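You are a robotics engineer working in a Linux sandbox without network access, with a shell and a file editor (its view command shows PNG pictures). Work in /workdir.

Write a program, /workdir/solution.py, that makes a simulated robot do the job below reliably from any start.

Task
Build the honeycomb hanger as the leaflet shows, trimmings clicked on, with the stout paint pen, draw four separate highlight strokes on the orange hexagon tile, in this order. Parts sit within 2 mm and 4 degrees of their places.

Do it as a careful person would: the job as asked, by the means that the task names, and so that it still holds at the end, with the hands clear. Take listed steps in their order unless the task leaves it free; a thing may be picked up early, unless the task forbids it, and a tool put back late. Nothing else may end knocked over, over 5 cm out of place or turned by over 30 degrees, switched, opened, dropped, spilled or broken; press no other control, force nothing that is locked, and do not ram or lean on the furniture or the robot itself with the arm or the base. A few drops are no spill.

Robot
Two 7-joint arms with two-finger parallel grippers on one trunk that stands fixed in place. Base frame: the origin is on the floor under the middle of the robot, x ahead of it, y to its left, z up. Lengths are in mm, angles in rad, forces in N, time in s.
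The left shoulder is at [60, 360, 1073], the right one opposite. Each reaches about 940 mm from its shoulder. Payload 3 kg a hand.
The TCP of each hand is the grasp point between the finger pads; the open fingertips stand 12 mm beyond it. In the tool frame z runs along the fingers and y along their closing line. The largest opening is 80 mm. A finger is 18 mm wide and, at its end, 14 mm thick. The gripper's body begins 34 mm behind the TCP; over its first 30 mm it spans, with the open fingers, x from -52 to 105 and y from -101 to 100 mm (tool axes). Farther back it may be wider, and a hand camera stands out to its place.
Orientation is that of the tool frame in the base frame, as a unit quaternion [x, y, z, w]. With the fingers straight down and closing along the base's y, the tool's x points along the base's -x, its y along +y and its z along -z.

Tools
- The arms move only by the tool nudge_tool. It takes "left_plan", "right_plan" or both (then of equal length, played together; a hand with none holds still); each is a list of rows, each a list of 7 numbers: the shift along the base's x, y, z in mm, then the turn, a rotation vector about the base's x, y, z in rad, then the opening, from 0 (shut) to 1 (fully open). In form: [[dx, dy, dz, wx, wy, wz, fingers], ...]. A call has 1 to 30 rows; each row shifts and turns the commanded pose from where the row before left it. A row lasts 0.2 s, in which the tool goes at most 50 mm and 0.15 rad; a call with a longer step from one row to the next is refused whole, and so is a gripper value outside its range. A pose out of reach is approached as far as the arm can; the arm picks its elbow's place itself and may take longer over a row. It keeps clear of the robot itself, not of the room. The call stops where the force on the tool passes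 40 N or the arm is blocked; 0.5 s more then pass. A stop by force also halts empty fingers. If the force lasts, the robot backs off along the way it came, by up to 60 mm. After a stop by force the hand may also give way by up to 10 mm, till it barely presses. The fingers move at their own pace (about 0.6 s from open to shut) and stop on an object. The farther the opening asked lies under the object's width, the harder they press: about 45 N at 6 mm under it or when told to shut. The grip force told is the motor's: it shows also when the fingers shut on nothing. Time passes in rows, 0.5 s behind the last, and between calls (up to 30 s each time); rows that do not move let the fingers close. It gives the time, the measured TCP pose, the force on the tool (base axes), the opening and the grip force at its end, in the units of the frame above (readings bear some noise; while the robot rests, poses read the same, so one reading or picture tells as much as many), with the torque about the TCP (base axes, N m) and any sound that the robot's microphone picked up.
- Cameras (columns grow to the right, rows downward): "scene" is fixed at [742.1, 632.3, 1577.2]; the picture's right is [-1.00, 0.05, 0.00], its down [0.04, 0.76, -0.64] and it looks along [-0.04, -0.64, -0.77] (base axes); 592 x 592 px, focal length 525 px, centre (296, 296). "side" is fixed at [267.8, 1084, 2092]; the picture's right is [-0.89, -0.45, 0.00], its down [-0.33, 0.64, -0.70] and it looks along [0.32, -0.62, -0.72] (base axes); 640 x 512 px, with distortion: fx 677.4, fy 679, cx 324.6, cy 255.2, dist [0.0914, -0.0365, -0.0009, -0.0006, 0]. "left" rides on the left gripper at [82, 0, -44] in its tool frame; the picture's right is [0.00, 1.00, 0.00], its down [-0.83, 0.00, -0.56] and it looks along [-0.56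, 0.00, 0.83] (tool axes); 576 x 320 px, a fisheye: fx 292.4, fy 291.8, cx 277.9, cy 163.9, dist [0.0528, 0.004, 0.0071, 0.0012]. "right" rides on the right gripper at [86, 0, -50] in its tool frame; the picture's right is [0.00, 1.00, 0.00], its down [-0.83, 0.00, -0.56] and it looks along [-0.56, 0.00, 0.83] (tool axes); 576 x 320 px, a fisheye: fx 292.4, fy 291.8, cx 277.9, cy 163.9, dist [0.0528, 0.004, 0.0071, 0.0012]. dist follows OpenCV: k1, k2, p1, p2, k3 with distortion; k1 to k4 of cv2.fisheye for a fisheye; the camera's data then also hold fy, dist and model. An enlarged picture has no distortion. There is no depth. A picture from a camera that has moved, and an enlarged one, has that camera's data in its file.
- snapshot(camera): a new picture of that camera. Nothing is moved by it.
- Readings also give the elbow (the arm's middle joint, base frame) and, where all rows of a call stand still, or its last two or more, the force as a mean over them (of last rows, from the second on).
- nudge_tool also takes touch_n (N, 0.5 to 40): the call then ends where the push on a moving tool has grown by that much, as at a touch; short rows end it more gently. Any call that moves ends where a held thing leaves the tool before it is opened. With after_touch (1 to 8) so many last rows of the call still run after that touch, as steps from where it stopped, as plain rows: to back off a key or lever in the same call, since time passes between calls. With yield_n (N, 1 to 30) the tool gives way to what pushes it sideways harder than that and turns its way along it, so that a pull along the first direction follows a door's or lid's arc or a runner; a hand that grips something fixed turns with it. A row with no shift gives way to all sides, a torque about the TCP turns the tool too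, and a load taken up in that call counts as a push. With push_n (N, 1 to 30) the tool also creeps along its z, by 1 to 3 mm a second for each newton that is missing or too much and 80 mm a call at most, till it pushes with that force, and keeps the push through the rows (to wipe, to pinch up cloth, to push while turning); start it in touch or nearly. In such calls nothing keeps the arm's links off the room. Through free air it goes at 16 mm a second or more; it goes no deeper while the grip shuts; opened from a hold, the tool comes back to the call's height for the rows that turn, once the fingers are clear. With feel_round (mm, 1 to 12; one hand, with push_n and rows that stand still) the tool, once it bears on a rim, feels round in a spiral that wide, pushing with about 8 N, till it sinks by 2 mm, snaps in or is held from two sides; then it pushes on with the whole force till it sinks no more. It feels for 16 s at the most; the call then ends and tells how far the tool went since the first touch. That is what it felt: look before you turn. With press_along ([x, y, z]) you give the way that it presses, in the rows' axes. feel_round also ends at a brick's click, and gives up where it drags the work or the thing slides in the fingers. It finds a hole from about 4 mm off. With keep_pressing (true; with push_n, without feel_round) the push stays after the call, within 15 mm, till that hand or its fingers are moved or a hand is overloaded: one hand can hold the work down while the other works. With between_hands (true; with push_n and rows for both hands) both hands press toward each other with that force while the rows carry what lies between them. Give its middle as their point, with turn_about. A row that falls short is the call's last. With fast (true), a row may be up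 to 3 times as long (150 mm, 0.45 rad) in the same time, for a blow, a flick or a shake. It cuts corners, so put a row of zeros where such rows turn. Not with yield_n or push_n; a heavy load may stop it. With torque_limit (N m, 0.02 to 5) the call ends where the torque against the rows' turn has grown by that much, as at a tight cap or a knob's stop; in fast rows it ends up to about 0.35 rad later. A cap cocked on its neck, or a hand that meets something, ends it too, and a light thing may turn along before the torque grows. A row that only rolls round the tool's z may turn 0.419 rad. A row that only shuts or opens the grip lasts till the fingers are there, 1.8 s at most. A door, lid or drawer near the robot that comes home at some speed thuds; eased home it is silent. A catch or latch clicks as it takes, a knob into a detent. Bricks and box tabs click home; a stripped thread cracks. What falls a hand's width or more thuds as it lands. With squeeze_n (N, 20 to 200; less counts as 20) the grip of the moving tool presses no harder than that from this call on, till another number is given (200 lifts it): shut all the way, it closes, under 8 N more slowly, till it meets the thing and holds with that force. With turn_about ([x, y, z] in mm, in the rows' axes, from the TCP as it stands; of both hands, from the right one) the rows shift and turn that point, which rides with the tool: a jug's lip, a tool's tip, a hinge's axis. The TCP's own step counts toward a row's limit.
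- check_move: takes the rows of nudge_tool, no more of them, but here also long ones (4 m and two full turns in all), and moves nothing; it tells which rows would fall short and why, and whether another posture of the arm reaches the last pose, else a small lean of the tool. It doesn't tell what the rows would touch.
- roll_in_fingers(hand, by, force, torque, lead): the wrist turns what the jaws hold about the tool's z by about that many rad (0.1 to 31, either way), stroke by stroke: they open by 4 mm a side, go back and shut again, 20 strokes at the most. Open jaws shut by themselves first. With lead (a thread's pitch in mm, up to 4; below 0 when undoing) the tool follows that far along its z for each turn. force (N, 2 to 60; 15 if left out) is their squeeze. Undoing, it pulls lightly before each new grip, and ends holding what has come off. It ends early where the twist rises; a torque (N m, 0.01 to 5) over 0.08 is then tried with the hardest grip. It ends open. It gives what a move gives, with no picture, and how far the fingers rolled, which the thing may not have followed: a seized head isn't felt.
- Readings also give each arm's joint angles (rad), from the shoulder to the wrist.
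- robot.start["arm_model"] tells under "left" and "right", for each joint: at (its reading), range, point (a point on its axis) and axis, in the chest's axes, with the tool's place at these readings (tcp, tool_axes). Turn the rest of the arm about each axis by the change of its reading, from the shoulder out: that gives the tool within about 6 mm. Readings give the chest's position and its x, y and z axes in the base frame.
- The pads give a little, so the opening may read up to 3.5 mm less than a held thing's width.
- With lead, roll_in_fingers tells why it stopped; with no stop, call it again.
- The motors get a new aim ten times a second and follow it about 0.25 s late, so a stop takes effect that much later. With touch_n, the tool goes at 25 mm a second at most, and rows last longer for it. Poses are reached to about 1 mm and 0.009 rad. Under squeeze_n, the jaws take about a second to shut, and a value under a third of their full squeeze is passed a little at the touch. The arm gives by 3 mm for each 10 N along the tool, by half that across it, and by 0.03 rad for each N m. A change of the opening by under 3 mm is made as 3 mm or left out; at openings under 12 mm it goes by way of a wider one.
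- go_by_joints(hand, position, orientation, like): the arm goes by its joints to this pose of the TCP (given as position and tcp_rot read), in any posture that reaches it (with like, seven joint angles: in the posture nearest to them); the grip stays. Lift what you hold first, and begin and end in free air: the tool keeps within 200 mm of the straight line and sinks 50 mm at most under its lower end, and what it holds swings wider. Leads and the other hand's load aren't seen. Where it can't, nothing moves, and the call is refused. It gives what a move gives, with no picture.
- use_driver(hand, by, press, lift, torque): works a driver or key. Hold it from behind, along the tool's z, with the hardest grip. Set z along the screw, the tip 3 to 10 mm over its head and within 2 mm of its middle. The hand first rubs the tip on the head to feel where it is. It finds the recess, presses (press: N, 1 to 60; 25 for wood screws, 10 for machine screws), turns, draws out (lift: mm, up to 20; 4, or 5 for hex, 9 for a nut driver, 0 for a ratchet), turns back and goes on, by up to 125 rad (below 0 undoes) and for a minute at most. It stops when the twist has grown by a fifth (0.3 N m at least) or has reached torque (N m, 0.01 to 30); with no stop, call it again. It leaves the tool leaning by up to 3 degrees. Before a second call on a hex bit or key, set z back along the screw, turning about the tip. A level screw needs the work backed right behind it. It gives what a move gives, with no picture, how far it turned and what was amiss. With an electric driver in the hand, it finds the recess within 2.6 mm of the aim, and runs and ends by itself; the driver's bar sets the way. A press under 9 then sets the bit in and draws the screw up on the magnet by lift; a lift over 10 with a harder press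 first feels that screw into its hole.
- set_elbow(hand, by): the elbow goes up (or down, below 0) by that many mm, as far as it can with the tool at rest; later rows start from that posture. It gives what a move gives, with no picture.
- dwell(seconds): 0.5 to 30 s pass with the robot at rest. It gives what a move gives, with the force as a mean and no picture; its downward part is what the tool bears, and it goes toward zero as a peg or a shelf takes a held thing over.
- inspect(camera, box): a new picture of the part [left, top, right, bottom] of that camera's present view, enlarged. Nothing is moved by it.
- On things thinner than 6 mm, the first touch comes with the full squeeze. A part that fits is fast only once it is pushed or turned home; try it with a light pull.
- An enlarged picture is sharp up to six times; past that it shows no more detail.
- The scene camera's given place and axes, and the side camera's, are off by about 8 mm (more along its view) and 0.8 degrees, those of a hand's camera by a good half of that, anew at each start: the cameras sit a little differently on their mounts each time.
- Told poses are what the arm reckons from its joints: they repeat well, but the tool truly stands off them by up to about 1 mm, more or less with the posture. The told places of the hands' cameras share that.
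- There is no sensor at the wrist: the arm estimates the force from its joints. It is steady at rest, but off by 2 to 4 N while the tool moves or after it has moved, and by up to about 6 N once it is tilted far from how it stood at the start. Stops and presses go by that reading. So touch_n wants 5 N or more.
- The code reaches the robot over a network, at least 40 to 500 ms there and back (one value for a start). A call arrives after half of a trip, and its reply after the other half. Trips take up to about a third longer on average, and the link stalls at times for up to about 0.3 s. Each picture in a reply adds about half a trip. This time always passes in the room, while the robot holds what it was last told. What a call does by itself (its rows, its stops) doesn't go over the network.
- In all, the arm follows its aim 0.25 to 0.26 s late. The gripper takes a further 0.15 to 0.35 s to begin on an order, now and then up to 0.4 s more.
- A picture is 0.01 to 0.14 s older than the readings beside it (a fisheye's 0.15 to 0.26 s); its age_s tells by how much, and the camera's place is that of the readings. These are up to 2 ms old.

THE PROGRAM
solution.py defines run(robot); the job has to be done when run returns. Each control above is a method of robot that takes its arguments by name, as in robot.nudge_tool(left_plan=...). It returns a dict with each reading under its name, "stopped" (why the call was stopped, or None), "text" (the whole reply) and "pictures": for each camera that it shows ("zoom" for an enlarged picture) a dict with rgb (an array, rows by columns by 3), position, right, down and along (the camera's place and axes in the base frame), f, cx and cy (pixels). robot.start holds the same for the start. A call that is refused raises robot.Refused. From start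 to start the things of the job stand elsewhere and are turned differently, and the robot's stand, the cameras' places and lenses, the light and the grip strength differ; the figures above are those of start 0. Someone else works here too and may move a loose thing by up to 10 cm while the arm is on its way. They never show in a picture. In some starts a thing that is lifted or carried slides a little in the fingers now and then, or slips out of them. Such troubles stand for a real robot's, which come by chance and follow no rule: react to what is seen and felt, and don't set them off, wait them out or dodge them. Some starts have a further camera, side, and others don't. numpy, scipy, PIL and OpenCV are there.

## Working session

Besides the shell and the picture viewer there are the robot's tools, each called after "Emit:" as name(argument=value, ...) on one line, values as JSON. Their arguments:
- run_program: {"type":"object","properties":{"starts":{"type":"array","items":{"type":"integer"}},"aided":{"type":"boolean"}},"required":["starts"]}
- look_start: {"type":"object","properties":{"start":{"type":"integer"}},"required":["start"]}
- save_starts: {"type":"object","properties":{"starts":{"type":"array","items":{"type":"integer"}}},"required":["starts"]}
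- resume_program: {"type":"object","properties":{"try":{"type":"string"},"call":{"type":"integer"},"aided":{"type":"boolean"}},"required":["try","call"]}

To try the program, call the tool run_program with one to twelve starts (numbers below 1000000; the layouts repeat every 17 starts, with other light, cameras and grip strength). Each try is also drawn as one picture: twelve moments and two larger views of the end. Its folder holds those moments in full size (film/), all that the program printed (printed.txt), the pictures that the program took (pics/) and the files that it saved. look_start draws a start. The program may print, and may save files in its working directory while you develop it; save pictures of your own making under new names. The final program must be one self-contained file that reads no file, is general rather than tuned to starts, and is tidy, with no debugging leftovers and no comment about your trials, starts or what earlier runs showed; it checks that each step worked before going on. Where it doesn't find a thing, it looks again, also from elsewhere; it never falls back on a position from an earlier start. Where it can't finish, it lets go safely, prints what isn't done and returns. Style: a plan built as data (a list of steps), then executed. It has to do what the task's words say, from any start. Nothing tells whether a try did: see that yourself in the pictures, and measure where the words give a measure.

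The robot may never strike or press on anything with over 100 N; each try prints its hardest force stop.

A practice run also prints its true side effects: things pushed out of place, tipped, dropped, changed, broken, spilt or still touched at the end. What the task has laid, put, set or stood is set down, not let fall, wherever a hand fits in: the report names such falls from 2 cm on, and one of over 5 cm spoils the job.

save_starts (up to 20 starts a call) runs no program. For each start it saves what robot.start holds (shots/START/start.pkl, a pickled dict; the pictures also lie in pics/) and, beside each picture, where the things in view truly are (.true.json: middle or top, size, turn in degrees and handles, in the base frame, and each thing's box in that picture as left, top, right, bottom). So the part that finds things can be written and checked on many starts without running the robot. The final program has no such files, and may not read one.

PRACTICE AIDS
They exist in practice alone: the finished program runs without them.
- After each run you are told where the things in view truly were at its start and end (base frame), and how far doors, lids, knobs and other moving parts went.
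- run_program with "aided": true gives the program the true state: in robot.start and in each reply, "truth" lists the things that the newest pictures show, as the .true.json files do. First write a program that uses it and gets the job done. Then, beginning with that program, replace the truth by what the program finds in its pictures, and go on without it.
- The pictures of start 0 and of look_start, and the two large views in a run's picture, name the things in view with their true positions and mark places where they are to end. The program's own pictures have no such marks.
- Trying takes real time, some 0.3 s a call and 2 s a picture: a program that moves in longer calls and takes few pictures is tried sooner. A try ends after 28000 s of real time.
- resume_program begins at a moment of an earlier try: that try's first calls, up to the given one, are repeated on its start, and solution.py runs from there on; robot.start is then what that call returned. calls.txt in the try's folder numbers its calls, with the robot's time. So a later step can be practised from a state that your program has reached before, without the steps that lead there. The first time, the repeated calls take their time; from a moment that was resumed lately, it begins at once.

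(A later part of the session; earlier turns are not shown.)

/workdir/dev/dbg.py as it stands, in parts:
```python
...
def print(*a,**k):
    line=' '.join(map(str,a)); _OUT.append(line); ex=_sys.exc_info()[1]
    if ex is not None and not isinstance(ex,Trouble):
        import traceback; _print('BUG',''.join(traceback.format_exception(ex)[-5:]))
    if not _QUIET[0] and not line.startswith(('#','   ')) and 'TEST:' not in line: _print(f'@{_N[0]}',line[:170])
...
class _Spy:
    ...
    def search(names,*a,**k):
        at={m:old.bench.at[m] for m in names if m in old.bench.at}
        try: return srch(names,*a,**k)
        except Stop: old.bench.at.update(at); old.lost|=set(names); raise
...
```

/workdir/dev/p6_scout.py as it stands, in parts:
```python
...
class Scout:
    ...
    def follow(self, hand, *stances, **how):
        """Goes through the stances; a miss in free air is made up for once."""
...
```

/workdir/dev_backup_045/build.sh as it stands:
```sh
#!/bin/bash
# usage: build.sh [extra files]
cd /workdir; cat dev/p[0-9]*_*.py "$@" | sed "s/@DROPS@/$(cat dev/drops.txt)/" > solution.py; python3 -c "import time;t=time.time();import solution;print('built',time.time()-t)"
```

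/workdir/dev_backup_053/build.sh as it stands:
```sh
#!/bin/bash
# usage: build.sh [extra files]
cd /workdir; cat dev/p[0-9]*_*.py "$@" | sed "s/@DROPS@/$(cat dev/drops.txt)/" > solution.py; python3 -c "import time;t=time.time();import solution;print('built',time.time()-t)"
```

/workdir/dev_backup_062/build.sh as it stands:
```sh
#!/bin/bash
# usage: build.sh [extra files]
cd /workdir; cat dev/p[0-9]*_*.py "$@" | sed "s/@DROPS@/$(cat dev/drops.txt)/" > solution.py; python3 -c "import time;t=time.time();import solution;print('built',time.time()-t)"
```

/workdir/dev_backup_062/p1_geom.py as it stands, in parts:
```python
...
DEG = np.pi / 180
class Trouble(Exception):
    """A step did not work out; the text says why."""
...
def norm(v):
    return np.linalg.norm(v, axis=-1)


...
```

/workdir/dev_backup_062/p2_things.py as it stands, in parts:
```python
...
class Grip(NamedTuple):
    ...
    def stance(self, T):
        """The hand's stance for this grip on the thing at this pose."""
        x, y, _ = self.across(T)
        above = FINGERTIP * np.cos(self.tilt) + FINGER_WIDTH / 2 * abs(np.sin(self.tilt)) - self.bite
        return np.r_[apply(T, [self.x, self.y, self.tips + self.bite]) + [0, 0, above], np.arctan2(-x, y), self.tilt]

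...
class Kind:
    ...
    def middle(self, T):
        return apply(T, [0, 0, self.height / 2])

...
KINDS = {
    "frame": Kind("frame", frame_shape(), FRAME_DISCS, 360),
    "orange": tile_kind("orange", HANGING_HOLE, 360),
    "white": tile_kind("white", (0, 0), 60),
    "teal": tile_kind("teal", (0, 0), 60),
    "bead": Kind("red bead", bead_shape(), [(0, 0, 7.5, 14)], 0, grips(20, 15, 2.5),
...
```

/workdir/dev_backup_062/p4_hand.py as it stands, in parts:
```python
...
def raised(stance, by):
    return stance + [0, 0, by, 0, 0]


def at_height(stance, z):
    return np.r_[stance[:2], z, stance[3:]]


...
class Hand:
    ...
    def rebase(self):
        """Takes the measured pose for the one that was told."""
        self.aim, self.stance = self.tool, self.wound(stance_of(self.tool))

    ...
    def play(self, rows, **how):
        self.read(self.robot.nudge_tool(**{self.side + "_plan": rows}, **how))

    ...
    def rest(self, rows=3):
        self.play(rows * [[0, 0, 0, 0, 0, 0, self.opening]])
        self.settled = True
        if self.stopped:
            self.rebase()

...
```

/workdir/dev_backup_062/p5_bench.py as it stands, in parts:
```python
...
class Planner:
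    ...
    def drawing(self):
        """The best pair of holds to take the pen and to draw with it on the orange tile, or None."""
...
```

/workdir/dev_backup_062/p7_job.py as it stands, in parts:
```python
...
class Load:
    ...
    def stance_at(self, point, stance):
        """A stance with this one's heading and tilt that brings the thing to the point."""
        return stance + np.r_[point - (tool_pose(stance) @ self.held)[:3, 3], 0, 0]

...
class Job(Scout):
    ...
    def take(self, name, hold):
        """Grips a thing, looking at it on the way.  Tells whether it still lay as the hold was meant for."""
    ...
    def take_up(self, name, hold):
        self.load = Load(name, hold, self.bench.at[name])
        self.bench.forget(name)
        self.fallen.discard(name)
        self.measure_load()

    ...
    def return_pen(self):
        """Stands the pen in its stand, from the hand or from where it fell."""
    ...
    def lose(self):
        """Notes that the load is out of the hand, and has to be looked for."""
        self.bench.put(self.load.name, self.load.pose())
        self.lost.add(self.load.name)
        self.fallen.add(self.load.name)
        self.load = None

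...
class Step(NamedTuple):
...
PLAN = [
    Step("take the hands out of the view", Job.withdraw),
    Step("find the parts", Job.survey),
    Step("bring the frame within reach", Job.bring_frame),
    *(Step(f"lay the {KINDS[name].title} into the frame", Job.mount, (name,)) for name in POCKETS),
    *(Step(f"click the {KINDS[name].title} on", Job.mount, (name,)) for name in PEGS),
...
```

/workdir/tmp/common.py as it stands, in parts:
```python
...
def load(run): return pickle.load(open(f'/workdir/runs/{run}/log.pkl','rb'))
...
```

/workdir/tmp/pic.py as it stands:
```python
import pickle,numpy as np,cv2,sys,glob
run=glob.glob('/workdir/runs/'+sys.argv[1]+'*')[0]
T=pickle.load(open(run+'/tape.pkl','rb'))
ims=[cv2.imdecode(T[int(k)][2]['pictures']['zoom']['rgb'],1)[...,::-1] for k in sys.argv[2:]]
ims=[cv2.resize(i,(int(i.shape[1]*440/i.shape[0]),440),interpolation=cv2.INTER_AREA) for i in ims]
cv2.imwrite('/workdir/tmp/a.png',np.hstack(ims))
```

Emit:
run_program(starts=[2048,2049,2050,2051,2052,2053,2054,2055,2056,2057,2058,2059])

```text
start 2048: the program ran to its end; ended at 459 s after 278 calls; force stops 0; side effects: none; picture: runs/064_start2048/film.png
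truly, at the start (base frame, mm): honeycomb frame middle [837.0, -68.0, 753.0], turned -85.0 degrees; teal hexagon tile middle [665.0, -336.0, 747.0], turned -167.0 degrees; orange hexagon tile middle [752.0, 301.0, 747.0], turned -167.0 degrees; white hexagon tile middle [757.0, 184.0, 747.0], turned 153.0 degrees; red bead middle [585.0, 132.0, 747.0], turned 169.0 degrees; small sunflower middle [612.0, -90.0, 747.0], turned 113.0 degrees; gingham bow middle [774.0, -496.0, 748.0], turned -57.0 degrees; resin bee middle [658.0, 19.0, 747.0], turned -129.0 degrees; stout paint pen middle [772.0, -358.0, 811.0], turned -102.0 degrees; pen stand middle [771.0, -359.0, 763.0], turned -102.0 degrees
truly, at the end (base frame, mm): honeycomb frame middle [702.0, -17.0, 753.0], turned -85.0 degrees; teal hexagon tile middle [678.0, 40.0, 753.0], turned -146.0 degrees; orange hexagon tile middle [649.0, -21.0, 753.0], turned -85.0 degrees; white hexagon tile middle [688.0, -77.0, 753.0], turned 155.0 degrees; red bead middle [671.0, -19.0, 767.0], turned 162.0 degrees; small sunflower middle [688.0, -77.0, 768.0], turned 130.0 degrees; gingham bow middle [716.0, -15.0, 768.0], turned -86.0 degrees; resin bee middle [678.0, 41.0, 768.0], turned -85.0 degrees; stout paint pen middle [773.0, -358.0, 812.0], turned -101.0 degrees; pen stand middle [771.0, -359.0, 763.0], turned -102.0 degrees
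@278 done

start 2049: the program ran to its end; ended at 585 s after 362 calls; force stops 0; side effects: none; picture: runs/064_start2049/film.png
truly, at the start (base frame, mm): honeycomb frame middle [734.0, 28.0, 753.0], turned -59.0 degrees; teal hexagon tile middle [851.0, -399.0, 747.0], turned -86.0 degrees; orange hexagon tile middle [608.0, 238.0, 747.0], turned -172.0 degrees; white hexagon tile middle [758.0, 362.0, 747.0], turned 123.0 degrees; red bead middle [740.0, 205.0, 747.0], turned 23.0 degrees; small sunflower middle [617.0, -218.0, 747.0], turned 85.0 degrees; gingham bow middle [922.0, -239.0, 748.0], turned 45.0 degrees; resin bee middle [641.0, 336.0, 747.0], turned -179.0 degrees; stout paint pen middle [748.0, -247.0, 811.0], turned -97.0 degrees; pen stand middle [747.0, -248.0, 763.0], turned -97.0 degrees
truly, at the end (base frame, mm): honeycomb frame middle [684.0, 29.0, 753.0], turned -59.0 degrees; teal hexagon tile middle [638.0, 70.0, 753.0], turned -58.0 degrees; orange hexagon tile middle [639.0, 1.0, 753.0], turned -59.0 degrees; white hexagon tile middle [699.0, -31.0, 753.0], turned 121.0 degrees; red bead middle [658.0, 13.0, 767.0], turned 23.0 degrees; small sunflower middle [699.0, -31.0, 768.0], turned 86.0 degrees; gingham bow middle [696.0, 36.0, 768.0], turned -59.0 degrees; resin bee middle [637.0, 70.0, 768.0], turned -59.0 degrees; stout paint pen middle [751.0, -240.0, 812.0], turned -92.0 degrees; pen stand middle [749.0, -240.0, 763.0], turned -111.0 degrees
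@94 lay the teal tile into the frame: the right hand lost its hold
@95 the teal tile fell
@104 lay the teal tile into the frame: the fingers do not get down to the teal tile
@250 click the bow on: the right hand lost its hold
@251 the bow fell
@362 done

start 2050: the program ran to its end; ended at 488 s after 297 calls; force stops 0; side effects: none; picture: runs/064_start2050/film.png
truly, at the start (base frame, mm): honeycomb frame middle [714.0, -54.0, 753.0], turned 123.0 degrees; teal hexagon tile middle [652.0, -351.0, 747.0], turned -162.0 degrees; orange hexagon tile middle [816.0, 358.0, 747.0], turned -153.0 degrees; white hexagon tile middle [793.0, 202.0, 747.0], turned -105.0 degrees; red bead middle [690.0, 214.0, 747.0], turned 160.0 degrees; small sunflower middle [792.0, -305.0, 747.0], turned 104.0 degrees; gingham bow middle [897.0, -87.0, 748.0], turned -17.0 degrees; resin bee middle [677.0, 165.0, 747.0], turned 169.0 degrees; stout paint pen middle [792.0, -377.0, 811.0], turned -94.0 degrees; pen stand middle [791.0, -378.0, 763.0], turned -94.0 degrees
truly, at the end (base frame, mm): honeycomb frame middle [653.0, -10.0, 753.0], turned 123.0 degrees; teal hexagon tile middle [701.0, -49.0, 753.0], turned -177.0 degrees; orange hexagon tile middle [697.0, 20.0, 753.0], turned 123.0 degrees; white hexagon tile middle [636.0, 50.0, 753.0], turned -117.0 degrees; red bead middle [678.0, 7.0, 767.0], turned 163.0 degrees; small sunflower middle [636.0, 50.0, 768.0], turned 159.0 degrees; gingham bow middle [641.0, -17.0, 768.0], turned 123.0 degrees; resin bee middle [701.0, -49.0, 768.0], turned 123.0 degrees; stout paint pen middle [792.0, -377.0, 812.0], turned -100.0 degrees; pen stand middle [791.0, -378.0, 763.0], turned -94.0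 degrees
truly, parts that move: top drawer tower drawer slides from 0 (shut) to 304 (open) mm: 0 at the start, 0 to 0 on the way, 0 at the end
@297 done

start 2051: the program ran to its end; ended at 525 s after 295 calls; force stops 0; side effects: none; picture: runs/064_start2051/film.png
truly, at the start (base frame, mm): honeycomb frame middle [826.0, 153.0, 753.0], turned -2.0 degrees; teal hexagon tile middle [644.0, -283.0, 747.0], turned 54.0 degrees; orange hexagon tile middle [703.0, 447.0, 747.0], turned -77.0 degrees; white hexagon tile middle [634.0, 100.0, 747.0], turned 72.0 degrees; red bead middle [665.0, 204.0, 747.0], turned -89.0 degrees; small sunflower middle [747.0, 17.0, 747.0], turned 17.0 degrees; gingham bow middle [867.0, -160.0, 748.0], turned 80.0 degrees; resin bee middle [803.0, 300.0, 747.0], turned 95.0 degrees; stout paint pen middle [859.0, -332.0, 811.0], turned -68.0 degrees; pen stand middle [859.0, -333.0, 763.0], turned -68.0 degrees
truly, at the end (base frame, mm): honeycomb frame middle [714.0, 139.0, 753.0], turned 0.0 degrees; teal hexagon tile middle [655.0, 120.0, 753.0], turned 60.0 degrees; orange hexagon tile middle [714.0, 86.0, 753.0], turned 0.0 degrees; white hexagon tile middle [773.0, 120.0, 753.0], turned 59.0 degrees; red bead middle [713.0, 108.0, 767.0], turned -89.0 degrees; small sunflower middle [773.0, 120.0, 768.0], turned 37.0 degrees; gingham bow middle [714.0, 152.0, 768.0], turned 0.0 degrees; resin bee middle [655.0, 120.0, 768.0], turned 0.0 degrees; stout paint pen middle [860.0, -333.0, 812.0], turned -72.0 degrees
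@295 done

start 2052: the program ran to its end; ended at 448 s after 271 calls; force stops 0; side effects: none; picture: runs/064_start2052/film.png
truly, at the start (base frame, mm): honeycomb frame middle [812.0, -81.0, 753.0], turned 14.0 degrees; teal hexagon tile middle [768.0, -273.0, 747.0], turned -173.0 degrees; orange hexagon tile middle [823.0, 304.0, 747.0], turned 94.0 degrees; white hexagon tile middle [805.0, 198.0, 747.0], turned -50.0 degrees; red bead middle [587.0, -93.0, 747.0], turned 28.0 degrees; small sunflower middle [607.0, -159.0, 747.0], turned 164.0 degrees; gingham bow middle [659.0, 147.0, 748.0], turned -93.0 degrees; resin bee middle [610.0, 236.0, 747.0], turned -117.0 degrees; stout paint pen middle [828.0, -373.0, 811.0], turned -55.0 degrees; pen stand middle [827.0, -374.0, 763.0], turned -55.0 degrees
truly, at the end (base frame, mm): honeycomb frame middle [664.0, 0.0, 753.0], turned 14.0 degrees; teal hexagon tile middle [612.0, -33.0, 753.0], turned 134.0 degrees; orange hexagon tile middle [678.0, -51.0, 753.0], turned 15.0 degrees; white hexagon tile middle [726.0, -3.0, 753.0], turned -46.0 degrees; red bead middle [672.0, -30.0, 767.0], turned 22.0 degrees; small sunflower middle [726.0, -4.0, 768.0], turned 158.0 degrees; gingham bow middle [661.0, 13.0, 768.0], turned 15.0 degrees; resin bee middle [612.0, -33.0, 768.0], turned 14.0 degrees; stout paint pen middle [827.0, -373.0, 812.0], turned -55.0 degrees
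@271 done

start 2053: the program ran to its end; ended at 521 s after 306 calls; force stops 0; side effects: none; picture: runs/064_start2053/film.png
truly, at the start (base frame, mm): honeycomb frame middle [742.0, 99.0, 753.0], turned -157.0 degrees; teal hexagon tile middle [884.0, -133.0, 747.0], turned 80.0 degrees; orange hexagon tile middle [772.0, 361.0, 747.0], turned 2.0 degrees; white hexagon tile middle [661.0, 413.0, 747.0], turned -1.0 degrees; red bead middle [665.0, 279.0, 747.0], turned 123.0 degrees; small sunflower middle [673.0, -347.0, 747.0], turned 15.0 degrees; gingham bow middle [733.0, -123.0, 748.0], turned 79.0 degrees; resin bee middle [804.0, 261.0, 747.0], turned -51.0 degrees; stout paint pen middle [764.0, -249.0, 811.0], turned -80.0 degrees; pen stand middle [763.0, -250.0, 763.0], turned -80.0 degrees
truly, at the end (base frame, mm): honeycomb frame middle [661.0, 2.0, 753.0], turned -156.0 degrees; teal hexagon tile middle [707.0, 43.0, 753.0], turned 84.0 degrees; orange hexagon tile middle [639.0, 50.0, 753.0], turned -156.0 degrees; white hexagon tile middle [599.0, -4.0, 753.0], turned -36.0 degrees; red bead middle [648.0, 30.0, 767.0], turned 136.0 degrees; small sunflower middle [599.0, -4.0, 768.0], turned 22.0 degrees; gingham bow middle [666.0, -10.0, 768.0], turned -156.0 degrees; resin bee middle [707.0, 43.0, 768.0], turned -157.0 degrees; stout paint pen middle [764.0, -249.0, 812.0], turned -85.0 degrees; pen stand middle [763.0, -250.0, 763.0], turned -80.0 degrees
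@115 click the red bead on: the left hand lost its hold
@116 the red bead fell
@181 click the bee on: the left hand lost its hold
@182 the bee fell
@306 done

start 2054: the program ran to its end; ended at 520 s after 285 calls; force stops 0; side effects: none; picture: runs/064_start2054/film.png
truly, at the start (base frame, mm): honeycomb frame middle [858.0, 135.0, 753.0], turned 76.0 degrees; teal hexagon tile middle [822.0, -199.0, 747.0], turned 54.0 degrees; orange hexagon tile middle [751.0, 345.0, 747.0], turned 78.0 degrees; white hexagon tile middle [637.0, 324.0, 747.0], turned 19.0 degrees; red bead middle [646.0, 60.0, 747.0], turned 78.0 degrees; small sunflower middle [731.0, -23.0, 747.0], turned 178.0 degrees; gingham bow middle [675.0, -238.0, 748.0], turned 54.0 degrees; resin bee middle [666.0, 236.0, 747.0], turned 111.0 degrees; stout paint pen middle [681.0, -350.0, 811.0], turned -114.0 degrees; pen stand middle [679.0, -351.0, 763.0], turned -114.0 degrees
truly, at the end (base frame, mm): honeycomb frame middle [708.0, 104.0, 753.0], turned 76.0 degrees; teal hexagon tile middle [713.0, 41.0, 753.0], turned 77.0 degrees; orange hexagon tile middle [760.0, 92.0, 753.0], turned 76.0 degrees; white hexagon tile middle [741.0, 157.0, 753.0], turned 17.0 degrees; red bead middle [738.0, 96.0, 767.0], turned 75.0 degrees; small sunflower middle [740.0, 156.0, 768.0], turned -176.0 degrees; gingham bow middle [695.0, 107.0, 768.0], turned 76.0 degrees; resin bee middle [713.0, 42.0, 768.0], turned 76.0 degrees; stout paint pen middle [681.0, -350.0, 812.0], turned -136.0 degrees; pen stand middle [679.0, -351.0, 763.0], turned -114.0 degrees
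@285 done

start 2055: the program ran to its end; ended at 615 s after 310 calls; force stops 0; side effects: none; picture: runs/064_start2055/film.png
truly, at the start (base frame, mm): honeycomb frame middle [845.0, 22.0, 753.0], turned -165.0 degrees; teal hexagon tile middle [673.0, -330.0, 747.0], turned 112.0 degrees; orange hexagon tile middle [746.0, 240.0, 747.0], turned -3.0 degrees; white hexagon tile middle [671.0, -6.0, 747.0], turned 6.0 degrees; red bead middle [627.0, 168.0, 747.0], turned -12.0 degrees; small sunflower middle [672.0, -143.0, 747.0], turned 103.0 degrees; gingham bow middle [602.0, -102.0, 748.0], turned 101.0 degrees; resin bee middle [853.0, 313.0, 747.0], turned -33.0 degrees; stout paint pen middle [776.0, -299.0, 811.0], turned -101.0 degrees; pen stand middle [775.0, -300.0, 763.0], turned -101.0 degrees
truly, at the end (base frame, mm): honeycomb frame middle [671.0, -21.0, 753.0], turned -166.0 degrees; teal hexagon tile middle [723.0, 12.0, 753.0], turned 75.0 degrees; orange hexagon tile middle [658.0, 30.0, 753.0], turned -165.0 degrees; white hexagon tile middle [610.0, -17.0, 753.0], turned -45.0 degrees; red bead middle [664.0, 9.0, 767.0], turned -17.0 degrees; small sunflower middle [610.0, -18.0, 768.0], turned 123.0 degrees; gingham bow middle [675.0, -34.0, 768.0], turned -166.0 degrees; resin bee middle [724.0, 12.0, 768.0], turned -165.0 degrees; stout paint pen middle [947.0, -196.0, 748.0], turned -176.0 degrees; pen stand middle [775.0, -300.0, 763.0], turned -101.0 degrees
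@272 put the pen back: the right hand lost its hold
@273 the pen fell
@279 put the pen back: the fallen pen could not be picked up
@283 put the pen back: the fallen pen could not be picked up
@287 put the pen back: the fallen pen could not be picked up
@298 put the pen back: the fallen pen could not be picked up
@309 put the pen back: the fallen pen could not be picked up
@310 not done: put the pen back; put the pen stand back

start 2056: the program ran to its end; ended at 676 s after 328 calls; force stops 0; side effects: none; picture: runs/064_start2056/film.png
truly, at the start (base frame, mm): honeycomb frame middle [771.0, 68.0, 753.0], turned 2.0 degrees; teal hexagon tile middle [784.0, -407.0, 747.0], turned 106.0 degrees; orange hexagon tile middle [820.0, 255.0, 747.0], turned -13.0 degrees; white hexagon tile middle [649.0, 258.0, 747.0], turned -110.0 degrees; red bead middle [743.0, 229.0, 747.0], turned -46.0 degrees; small sunflower middle [738.0, -102.0, 747.0], turned 85.0 degrees; gingham bow middle [896.0, -175.0, 748.0], turned 124.0 degrees; resin bee middle [687.0, -95.0, 747.0], turned 79.0 degrees; stout paint pen middle [707.0, -205.0, 811.0], turned -82.0 degrees; pen stand middle [707.0, -206.0, 763.0], turned -82.0 degrees
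truly, at the end (base frame, mm): honeycomb frame middle [665.0, 39.0, 753.0], turned 2.0 degrees; teal hexagon tile middle [607.0, 18.0, 753.0], turned 122.0 degrees; orange hexagon tile middle [668.0, -13.0, 753.0], turned 2.0 degrees; white hexagon tile middle [725.0, 22.0, 753.0], turned -118.0 degrees; red bead middle [666.0, 9.0, 767.0], turned -44.0 degrees; small sunflower middle [725.0, 23.0, 768.0], turned 111.0 degrees; gingham bow middle [665.0, 53.0, 768.0], turned 2.0 degrees; resin bee middle [607.0, 18.0, 768.0], turned 3.0 degrees; stout paint pen middle [708.0, -206.0, 812.0], turned -67.0 degrees; pen stand middle [708.0, -207.0, 763.0], turned -82.0 degrees
@328 done

start 2057: the program ran to its end; ended at 615 s after 319 calls; force stops 0; side effects: none; picture: runs/064_start2057/film.png
truly, at the start (base frame, mm): honeycomb frame middle [775.0, 27.0, 753.0], turned -138.0 degrees; teal hexagon tile middle [808.0, -455.0, 747.0], turned 72.0 degrees; orange hexagon tile middle [672.0, 268.0, 747.0], turned -52.0 degrees; white hexagon tile middle [856.0, 298.0, 747.0], turned -22.0 degrees; red bead middle [839.0, 191.0, 747.0], turned 76.0 degrees; small sunflower middle [808.0, -161.0, 747.0], turned -71.0 degrees; gingham bow middle [929.0, -320.0, 748.0], turned 37.0 degrees; resin bee middle [736.0, 346.0, 747.0], turned 31.0 degrees; stout paint pen middle [820.0, -327.0, 811.0], turned -101.0 degrees
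truly, at the end (base frame, mm): honeycomb frame middle [695.0, -32.0, 753.0], turned -126.0 degrees; teal hexagon tile middle [715.0, 27.0, 753.0], turned 54.0 degrees; orange hexagon tile middle [652.0, -1.0, 753.0], turned -126.0 degrees; white hexagon tile middle [645.0, -68.0, 753.0], turned -5.0 degrees; red bead middle [670.0, -14.0, 767.0], turned 70.0 degrees; small sunflower middle [646.0, -69.0, 768.0], turned -54.0 degrees; gingham bow middle [706.0, -40.0, 768.0], turned -126.0 degrees; resin bee middle [715.0, 27.0, 768.0], turned -126.0 degrees; stout paint pen middle [810.0, -333.0, 812.0], turned -106.0 degrees
@319 done

start 2058: the program ran to its end; ended at 437 s after 278 calls; force stops 0; side effects: none; picture: runs/064_start2058/film.png
truly, at the start (base frame, mm): honeycomb frame middle [743.0, 27.0, 753.0], turned -82.0 degrees; teal hexagon tile middle [648.0, -302.0, 747.0], turned 93.0 degrees; orange hexagon tile middle [692.0, 266.0, 747.0], turned 164.0 degrees; white hexagon tile middle [761.0, 362.0, 747.0], turned 64.0 degrees; red bead middle [718.0, 190.0, 747.0], turned -65.0 degrees; small sunflower middle [790.0, -200.0, 747.0], turned 29.0 degrees; gingham bow middle [702.0, -134.0, 748.0], turned 16.0 degrees; resin bee middle [823.0, 241.0, 747.0], turned 120.0 degrees; stout paint pen middle [816.0, -307.0, 811.0], turned -78.0 degrees; pen stand middle [816.0, -308.0, 763.0], turned -78.0 degrees
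truly, at the end (base frame, mm): honeycomb frame middle [702.0, 22.0, 753.0], turned -82.0 degrees; teal hexagon tile middle [675.0, 78.0, 753.0], turned 98.0 degrees; orange hexagon tile middle [650.0, 14.0, 753.0], turned -82.0 degrees; white hexagon tile middle [691.0, -39.0, 753.0], turned 38.0 degrees; red bead middle [672.0, 18.0, 767.0], turned -67.0 degrees; small sunflower middle [692.0, -39.0, 768.0], turned 27.0 degrees; gingham bow middle [716.0, 24.0, 768.0], turned -82.0 degrees; resin bee middle [675.0, 78.0, 768.0], turned -82.0 degrees; stout paint pen middle [816.0, -307.0, 812.0], turned -82.0 degrees
@278 done

start 2059: the program ran to its end; ended at 422 s after 271 calls; force stops 0; side effects: none; picture: runs/064_start2059/film.png
truly, at the start (base frame, mm): honeycomb frame middle [819.0, -60.0, 753.0], turned -97.0 degrees; teal hexagon tile middle [620.0, -8.0, 747.0], turned -45.0 degrees; orange hexagon tile middle [753.0, 401.0, 747.0], turned -147.0 degrees; white hexagon tile middle [601.0, 146.0, 747.0], turned -109.0 degrees; red bead middle [762.0, 266.0, 747.0], turned -141.0 degrees; small sunflower middle [697.0, 207.0, 747.0], turned -112.0 degrees; gingham bow middle [658.0, -138.0, 748.0], turned 22.0 degrees; resin bee middle [682.0, 296.0, 747.0], turned -14.0 degrees; stout paint pen middle [781.0, -257.0, 811.0], turned -129.0 degrees; pen stand middle [780.0, -257.0, 763.0], turned -129.0 degrees
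truly, at the end (base frame, mm): honeycomb frame middle [748.0, 73.0, 753.0], turned -97.0 degrees; teal hexagon tile middle [737.0, 134.0, 753.0], turned -37.0 degrees; orange hexagon tile middle [696.0, 79.0, 753.0], turned -97.0 degrees; white hexagon tile middle [722.0, 17.0, 753.0], turned -97.0 degrees; red bead middle [718.0, 77.0, 767.0], turned -137.0 degrees; small sunflower middle [722.0, 17.0, 768.0], turned -133.0 degrees; gingham bow middle [762.0, 72.0, 768.0], turned -97.0 degrees; resin bee middle [737.0, 134.0, 768.0], turned -97.0 degrees; stout paint pen middle [782.0, -257.0, 812.0], turned -134.0 degrees
@271 done
```

```bash
cd /workdir; grep -n "^#2[67][0-9] " runs/064_start2055/debug.txt | tail -14 | cut -c1-200; python3 tmp/pic.py 064_start2055 277 279
```

```text
272:#265 t433 approach<_approach<draw r 3r  -> [664.4  51.7 868.2] [104.1  -0.3] gap 15.7 39 F [ 1.1  0.3 -0.4]  
274:#266 t436 lower<draw<attempt r 16r {'touch_n': 5} -> [664.9  51.6 865.1] [104.1  -0.4] gap 15.7 39 F [0.7 2.  0.1] TOUCH 
275:#267 t442 draw<attempt<run r 28r  -> [640.7  44.2 873.5] [104.    0.2] gap 15.7 39 F [ 0.6  2.4 -0.8]  
276:#268 t444 view_tile<wrapped<draw r 5r  -> [653.2  42.3 888.8] [104.    0.2] gap 15.7 40 F [-0.4  1.4 -0.5]  
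277:#269 L97 measure_load<check_pen<view_tile r pen q0.86 n0 [654.1  43.5 784.2] yaw44.0 lean0.7 d0.0  0.1s
278:#270 L98 sight<sight_frame<view_tile r frame q0.94 n0 [666.4  -2.9 739.7] yaw-165.8 lean0.1 d0.5  0.1s
279:#271 L99 view_tile<wrapped<draw r orange q0.91 n0 [657.6  29.7 746.1] yaw-165.2 lean0.6 d0.8  0.2s
280:#272 t450 carry<return_pen<attempt r 24r  -> [ 795.  -205.4  911.1] [62.4 -0.4] gap 0.0 31 F [ 2.2  2.1 -0.5] the held thing left the tool; the commanded pose is now the  
282:#273 t451 settle_grip<gone<clear_hands r 3r  -> [ 795.2 -205.4  911. ] [62.4 -0.5] gap 0.0 30 F [1.7 1.7 0.2]  
284:#274 t453 grip<clear_hands<attempt r 5r  -> [ 795.2 -205.4  911. ] [62.4 -0.5] gap 28.9 0 F [1.7 1.7 0.2]  
285:#275 t454 travel<overlook<search r 1r  -> [ 795.4 -205.4  914.4] [62.4 -0.5] gap 28.9 0 F [ 1.4  1.2 -0.5]  
286:#276 t457 travel<overlook<search r 12r  -> [ 620.  -150.3 1089.5] [-0.1 -0.1] gap 79.9 0 F [ 0.4  2.8 -0.8]  
287:#278 L101 sight_stowed_pen<pick_out_stray<search r pen q0.09 n0 [ 767.2 -296.4  750. ] yaw-10.6 lean1.5 d8.8  0.1s
288:#279 L102 FALLEN pick_out_stray<search<attempt r pen at [ 941. -219.  740.] mid [ 946.6 -198.   748.1] yaw3 lean89 true None 6.1s
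```

View /workdir/runs/064_start2055/film.png

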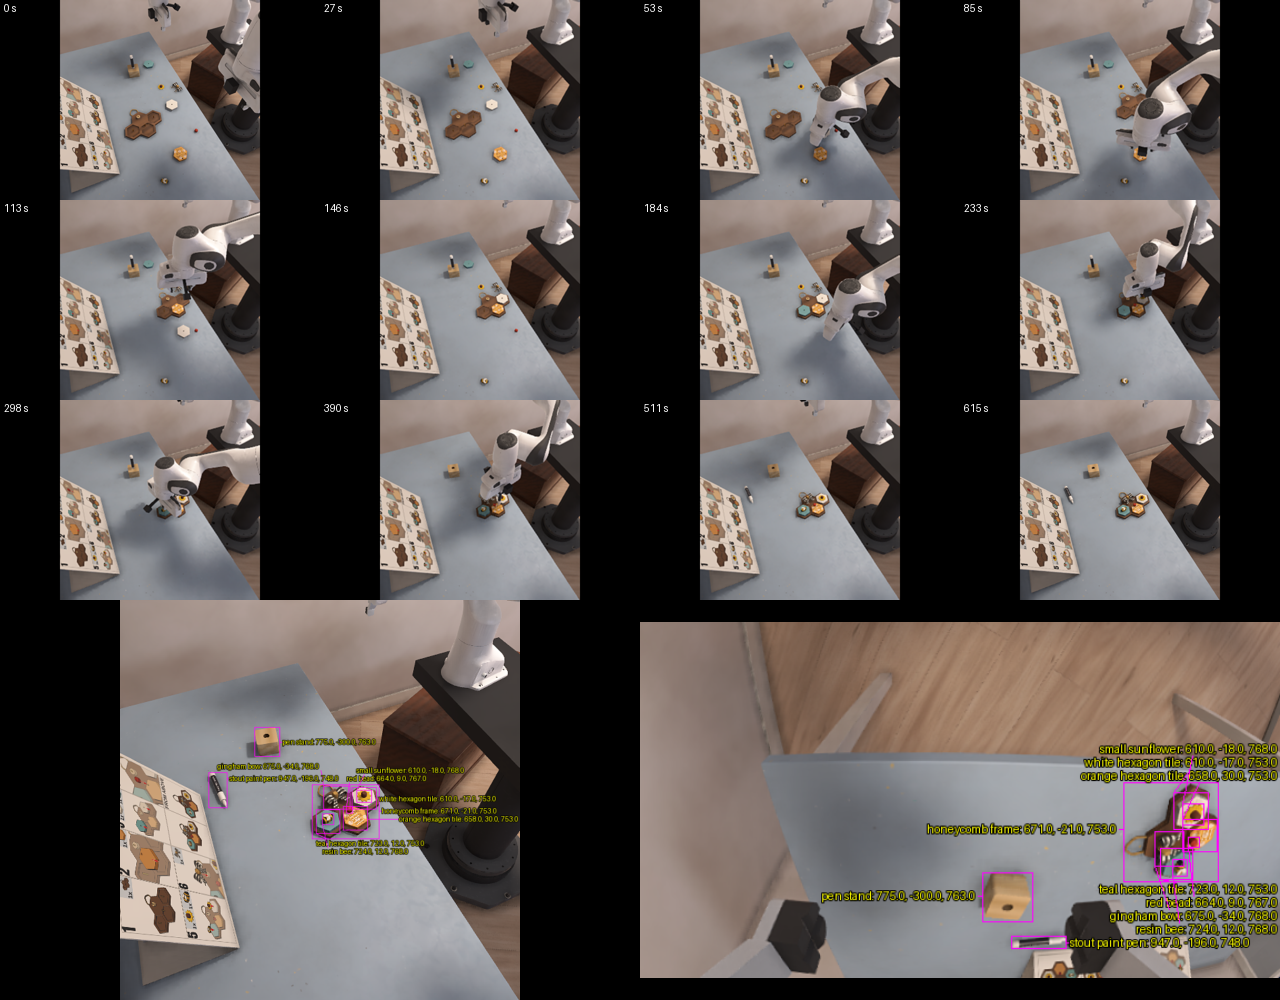

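```bash
cd /workdir && cat > dev/x_pendrop.py <<'E'

def _let_fall(job, lean, height, heading):
    job.return_pen()
    pair = job.planner.drawing(); hand = pair[0].hand
    if not job.take('pen', pair[0]): raise Trouble('not taken')
    job.take_up('pen', pair[0]); job.follow(hand, raised(hand.stance, 51), step=10, rest=3)
    st = hand.stance.copy(); st[3] = heading * DEG; st[4] += lean * DEG
    A = job.load.stance_at([685, -290, job.bench.height + height], st)
    job.follow(hand, at_height(A, max(A[2], hand.stance[2])), A, step=20, rest=2)
    hand.play([[0, 20, 0, 0, 0, 0, 0 if k < 3 else 0.4] for k in range(7)]); hand.opening = 0.4
    hand.rest(12); hand.rebase(); job.lose()
    job.follow(hand, at_height(hand.stance, job.bench.height + 200))
    job.search({'pen'}); T = job.bench.at['pen']; m = KINDS['pen'].middle(T)
    print(f"DROP lean{lean} h{height} heading{heading} d", np.round(m[:2] - (685, -200)), round(float(norm(m[:2] - (685, -200)))), 'axis', round(np.arctan2(T[1, 2], T[0, 2]) / DEG))
for _lean, _h, _head in @SERIES@:
    PLAN.append(Step('drop', _let_fall, (_lean, _h, _head)))
E
cat > tmp/pendrop.sh <<'E'
cd /workdir; sed "s/@SERIES@/$1/" dev/x_pendrop.py > tmp/x_pd.py; dev/build.sh dev/dbg.py tmp/x_pd.py
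E
tail -4 runs/064_start2059/debug.txt | cut -c1-150; echo "064_start2059 270" > dev/resume.txt; bash tmp/pendrop.sh "4*[(20,62,20),(-20,62,20),(0,30,20)]"
```

```text
#269 t419 let_go<return_pen<attempt r 6r  -> [ 781.8 -256.9  918.5] [61.4  0.3] gap 29.1 0 F [-0.4 -0.7 -0.5]  
#270 L100 sight<return_pen<attempt r pen q0.98 n0 [ 781.1 -256.9  749.6] yaw-38.7 lean0.3 d0.1  0.1s
#271 t422 park<withdraw<attempt r 12r  -> [ 449.  -399.1 1050.4] [0.1 0.1] gap 29.1 0 F [-0.3 -0.9 -0.6]  
done
built 1.5860445499420166
```

Emit:
resume_program(try="064_start2059", call=270)

```text
start 2059: the program ran to its end; ended at 1319 s after 462 calls; force stops 0; side effects: none; picture: runs/065_start2059/film.png
truly, at the start (base frame, mm): honeycomb frame middle [819.0, -60.0, 753.0], turned -97.0 degrees; teal hexagon tile middle [620.0, -8.0, 747.0], turned -45.0 degrees; orange hexagon tile middle [753.0, 401.0, 747.0], turned -147.0 degrees; white hexagon tile middle [601.0, 146.0, 747.0], turned -109.0 degrees; red bead middle [762.0, 266.0, 747.0], turned -141.0 degrees; small sunflower middle [697.0, 207.0, 747.0], turned -112.0 degrees; gingham bow middle [658.0, -138.0, 748.0], turned 22.0 degrees; resin bee middle [682.0, 296.0, 747.0], turned -14.0 degrees; stout paint pen middle [781.0, -257.0, 811.0], turned -129.0 degrees; pen stand middle [780.0, -257.0, 763.0], turned -129.0 degrees
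truly, at the end (base frame, mm): honeycomb frame middle [748.0, 73.0, 753.0], turned -97.0 degrees; teal hexagon tile middle [737.0, 134.0, 753.0], turned -37.0 degrees; orange hexagon tile middle [696.0, 79.0, 753.0], turned -97.0 degrees; white hexagon tile middle [722.0, 17.0, 753.0], turned -97.0 degrees; red bead middle [718.0, 77.0, 767.0], turned -137.0 degrees; small sunflower middle [722.0, 17.0, 768.0], turned -133.0 degrees; gingham bow middle [762.0, 72.0, 768.0], turned -97.0 degrees; resin bee middle [737.0, 134.0, 768.0], turned -97.0 degrees; stout paint pen middle [702.0, -137.0, 748.0], turned 160.0 degrees
@286 DROP lean20 h62 heading20 d [-83. -35.] 90 axis -166
@305 @JOINTS right [620.0, -300.0, 1090.0719590221142] -> [619.6, -299.7, 1090.2] [0.25, 0.033, -0.143, 1.977, 0.005, 1.133, 0.105] None
@321 DROP lean-20 h62 heading20 d [92. 41.] 101 axis 28
@368 DROP lean0 h30 heading20 d [16. 55.] 57 axis 74
@414 DROP lean20 h62 heading20 d [-83. -28.] 87 axis -164
@433 @JOINTS right [620.0, -300.0, 1090.0719590221142] -> [619.8, -299.8, 1090.3] [0.271, 0.033, -0.164, 1.979, 0.003, 1.131, 0.103] None
@450 DROP lean-20 h62 heading20 d [91. 47.] 102 axis 29
@495 DROP lean0 h30 heading20 d [10. 42.] 43 axis 82
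@528 DROP lean20 h62 heading20 d [ -51. -129.] 138 axis -165
@547 @JOINTS right [620.0, -300.0, 1090.0719590221142] -> [620.0, -299.7, 1090.2] [0.211, 0.033, -0.105, 1.977, 0.0, 1.131, 0.106] None
@563 DROP lean-20 h62 heading20 d [91. 31.] 96 axis 29
@609 DROP lean0 h30 heading20 d [11. 40.] 42 axis 82
@643 DROP lean20 h62 heading20 d [-81. -33.] 87 axis -165
@669 @JOINTS right [620.0, -300.0, 1090.0719590221142] -> [620.2, -300.1, 1090.2] [0.195, 0.033, -0.089, 1.977, 0.002, 1.131, 0.106] None
@686 DROP lean-20 h62 heading20 d [86. 31.] 92 axis 29
@731 DROP lean0 h30 heading20 d [18. 64.] 67 axis 71
@732 done
```

```bash
cd /workdir && : > dev/resume.txt && cat dev/drops.txt; ls dev; cat dev/build.sh; wc -l dev/p*.py; awk 'length>120' dev/p*.py | wc -l; ls runs | tail -5
```

```text
build.sh
dbg.py
drops.txt
efit.py
lib0.py
p1_geom.py
p2_things.py
p3_vision.py
p3b_chart.py
p4_hand.py
p5_bench.py
p6_scout.py
p7_job.py
resume.txt
x_data.py
x_far.py
x_pendrop.py
x_phys1.py
x_phys2.py
x_survey.py
x_t.py
x_turn.py
x_untwist.py
#!/bin/bash
# usage: build.sh [extra files]
cd /workdir; cat dev/p[0-9]*_*.py "$@" | sed "s/@DROPS@/$(cat dev/drops.txt)/" > solution.py; python3 -c "import time;t=time.time();import solution;print('built',time.time()-t)"
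   140 dev/p1_geom.py
   273 dev/p2_things.py
   142 dev/p3_vision.py
   161 dev/p3b_chart.py
   226 dev/p4_hand.py
   482 dev/p5_bench.py
   239 dev/p6_scout.py
   552 dev/p7_job.py
  2215 total
0
064_start2056
064_start2057
064_start2058
064_start2059
065_start2059
```

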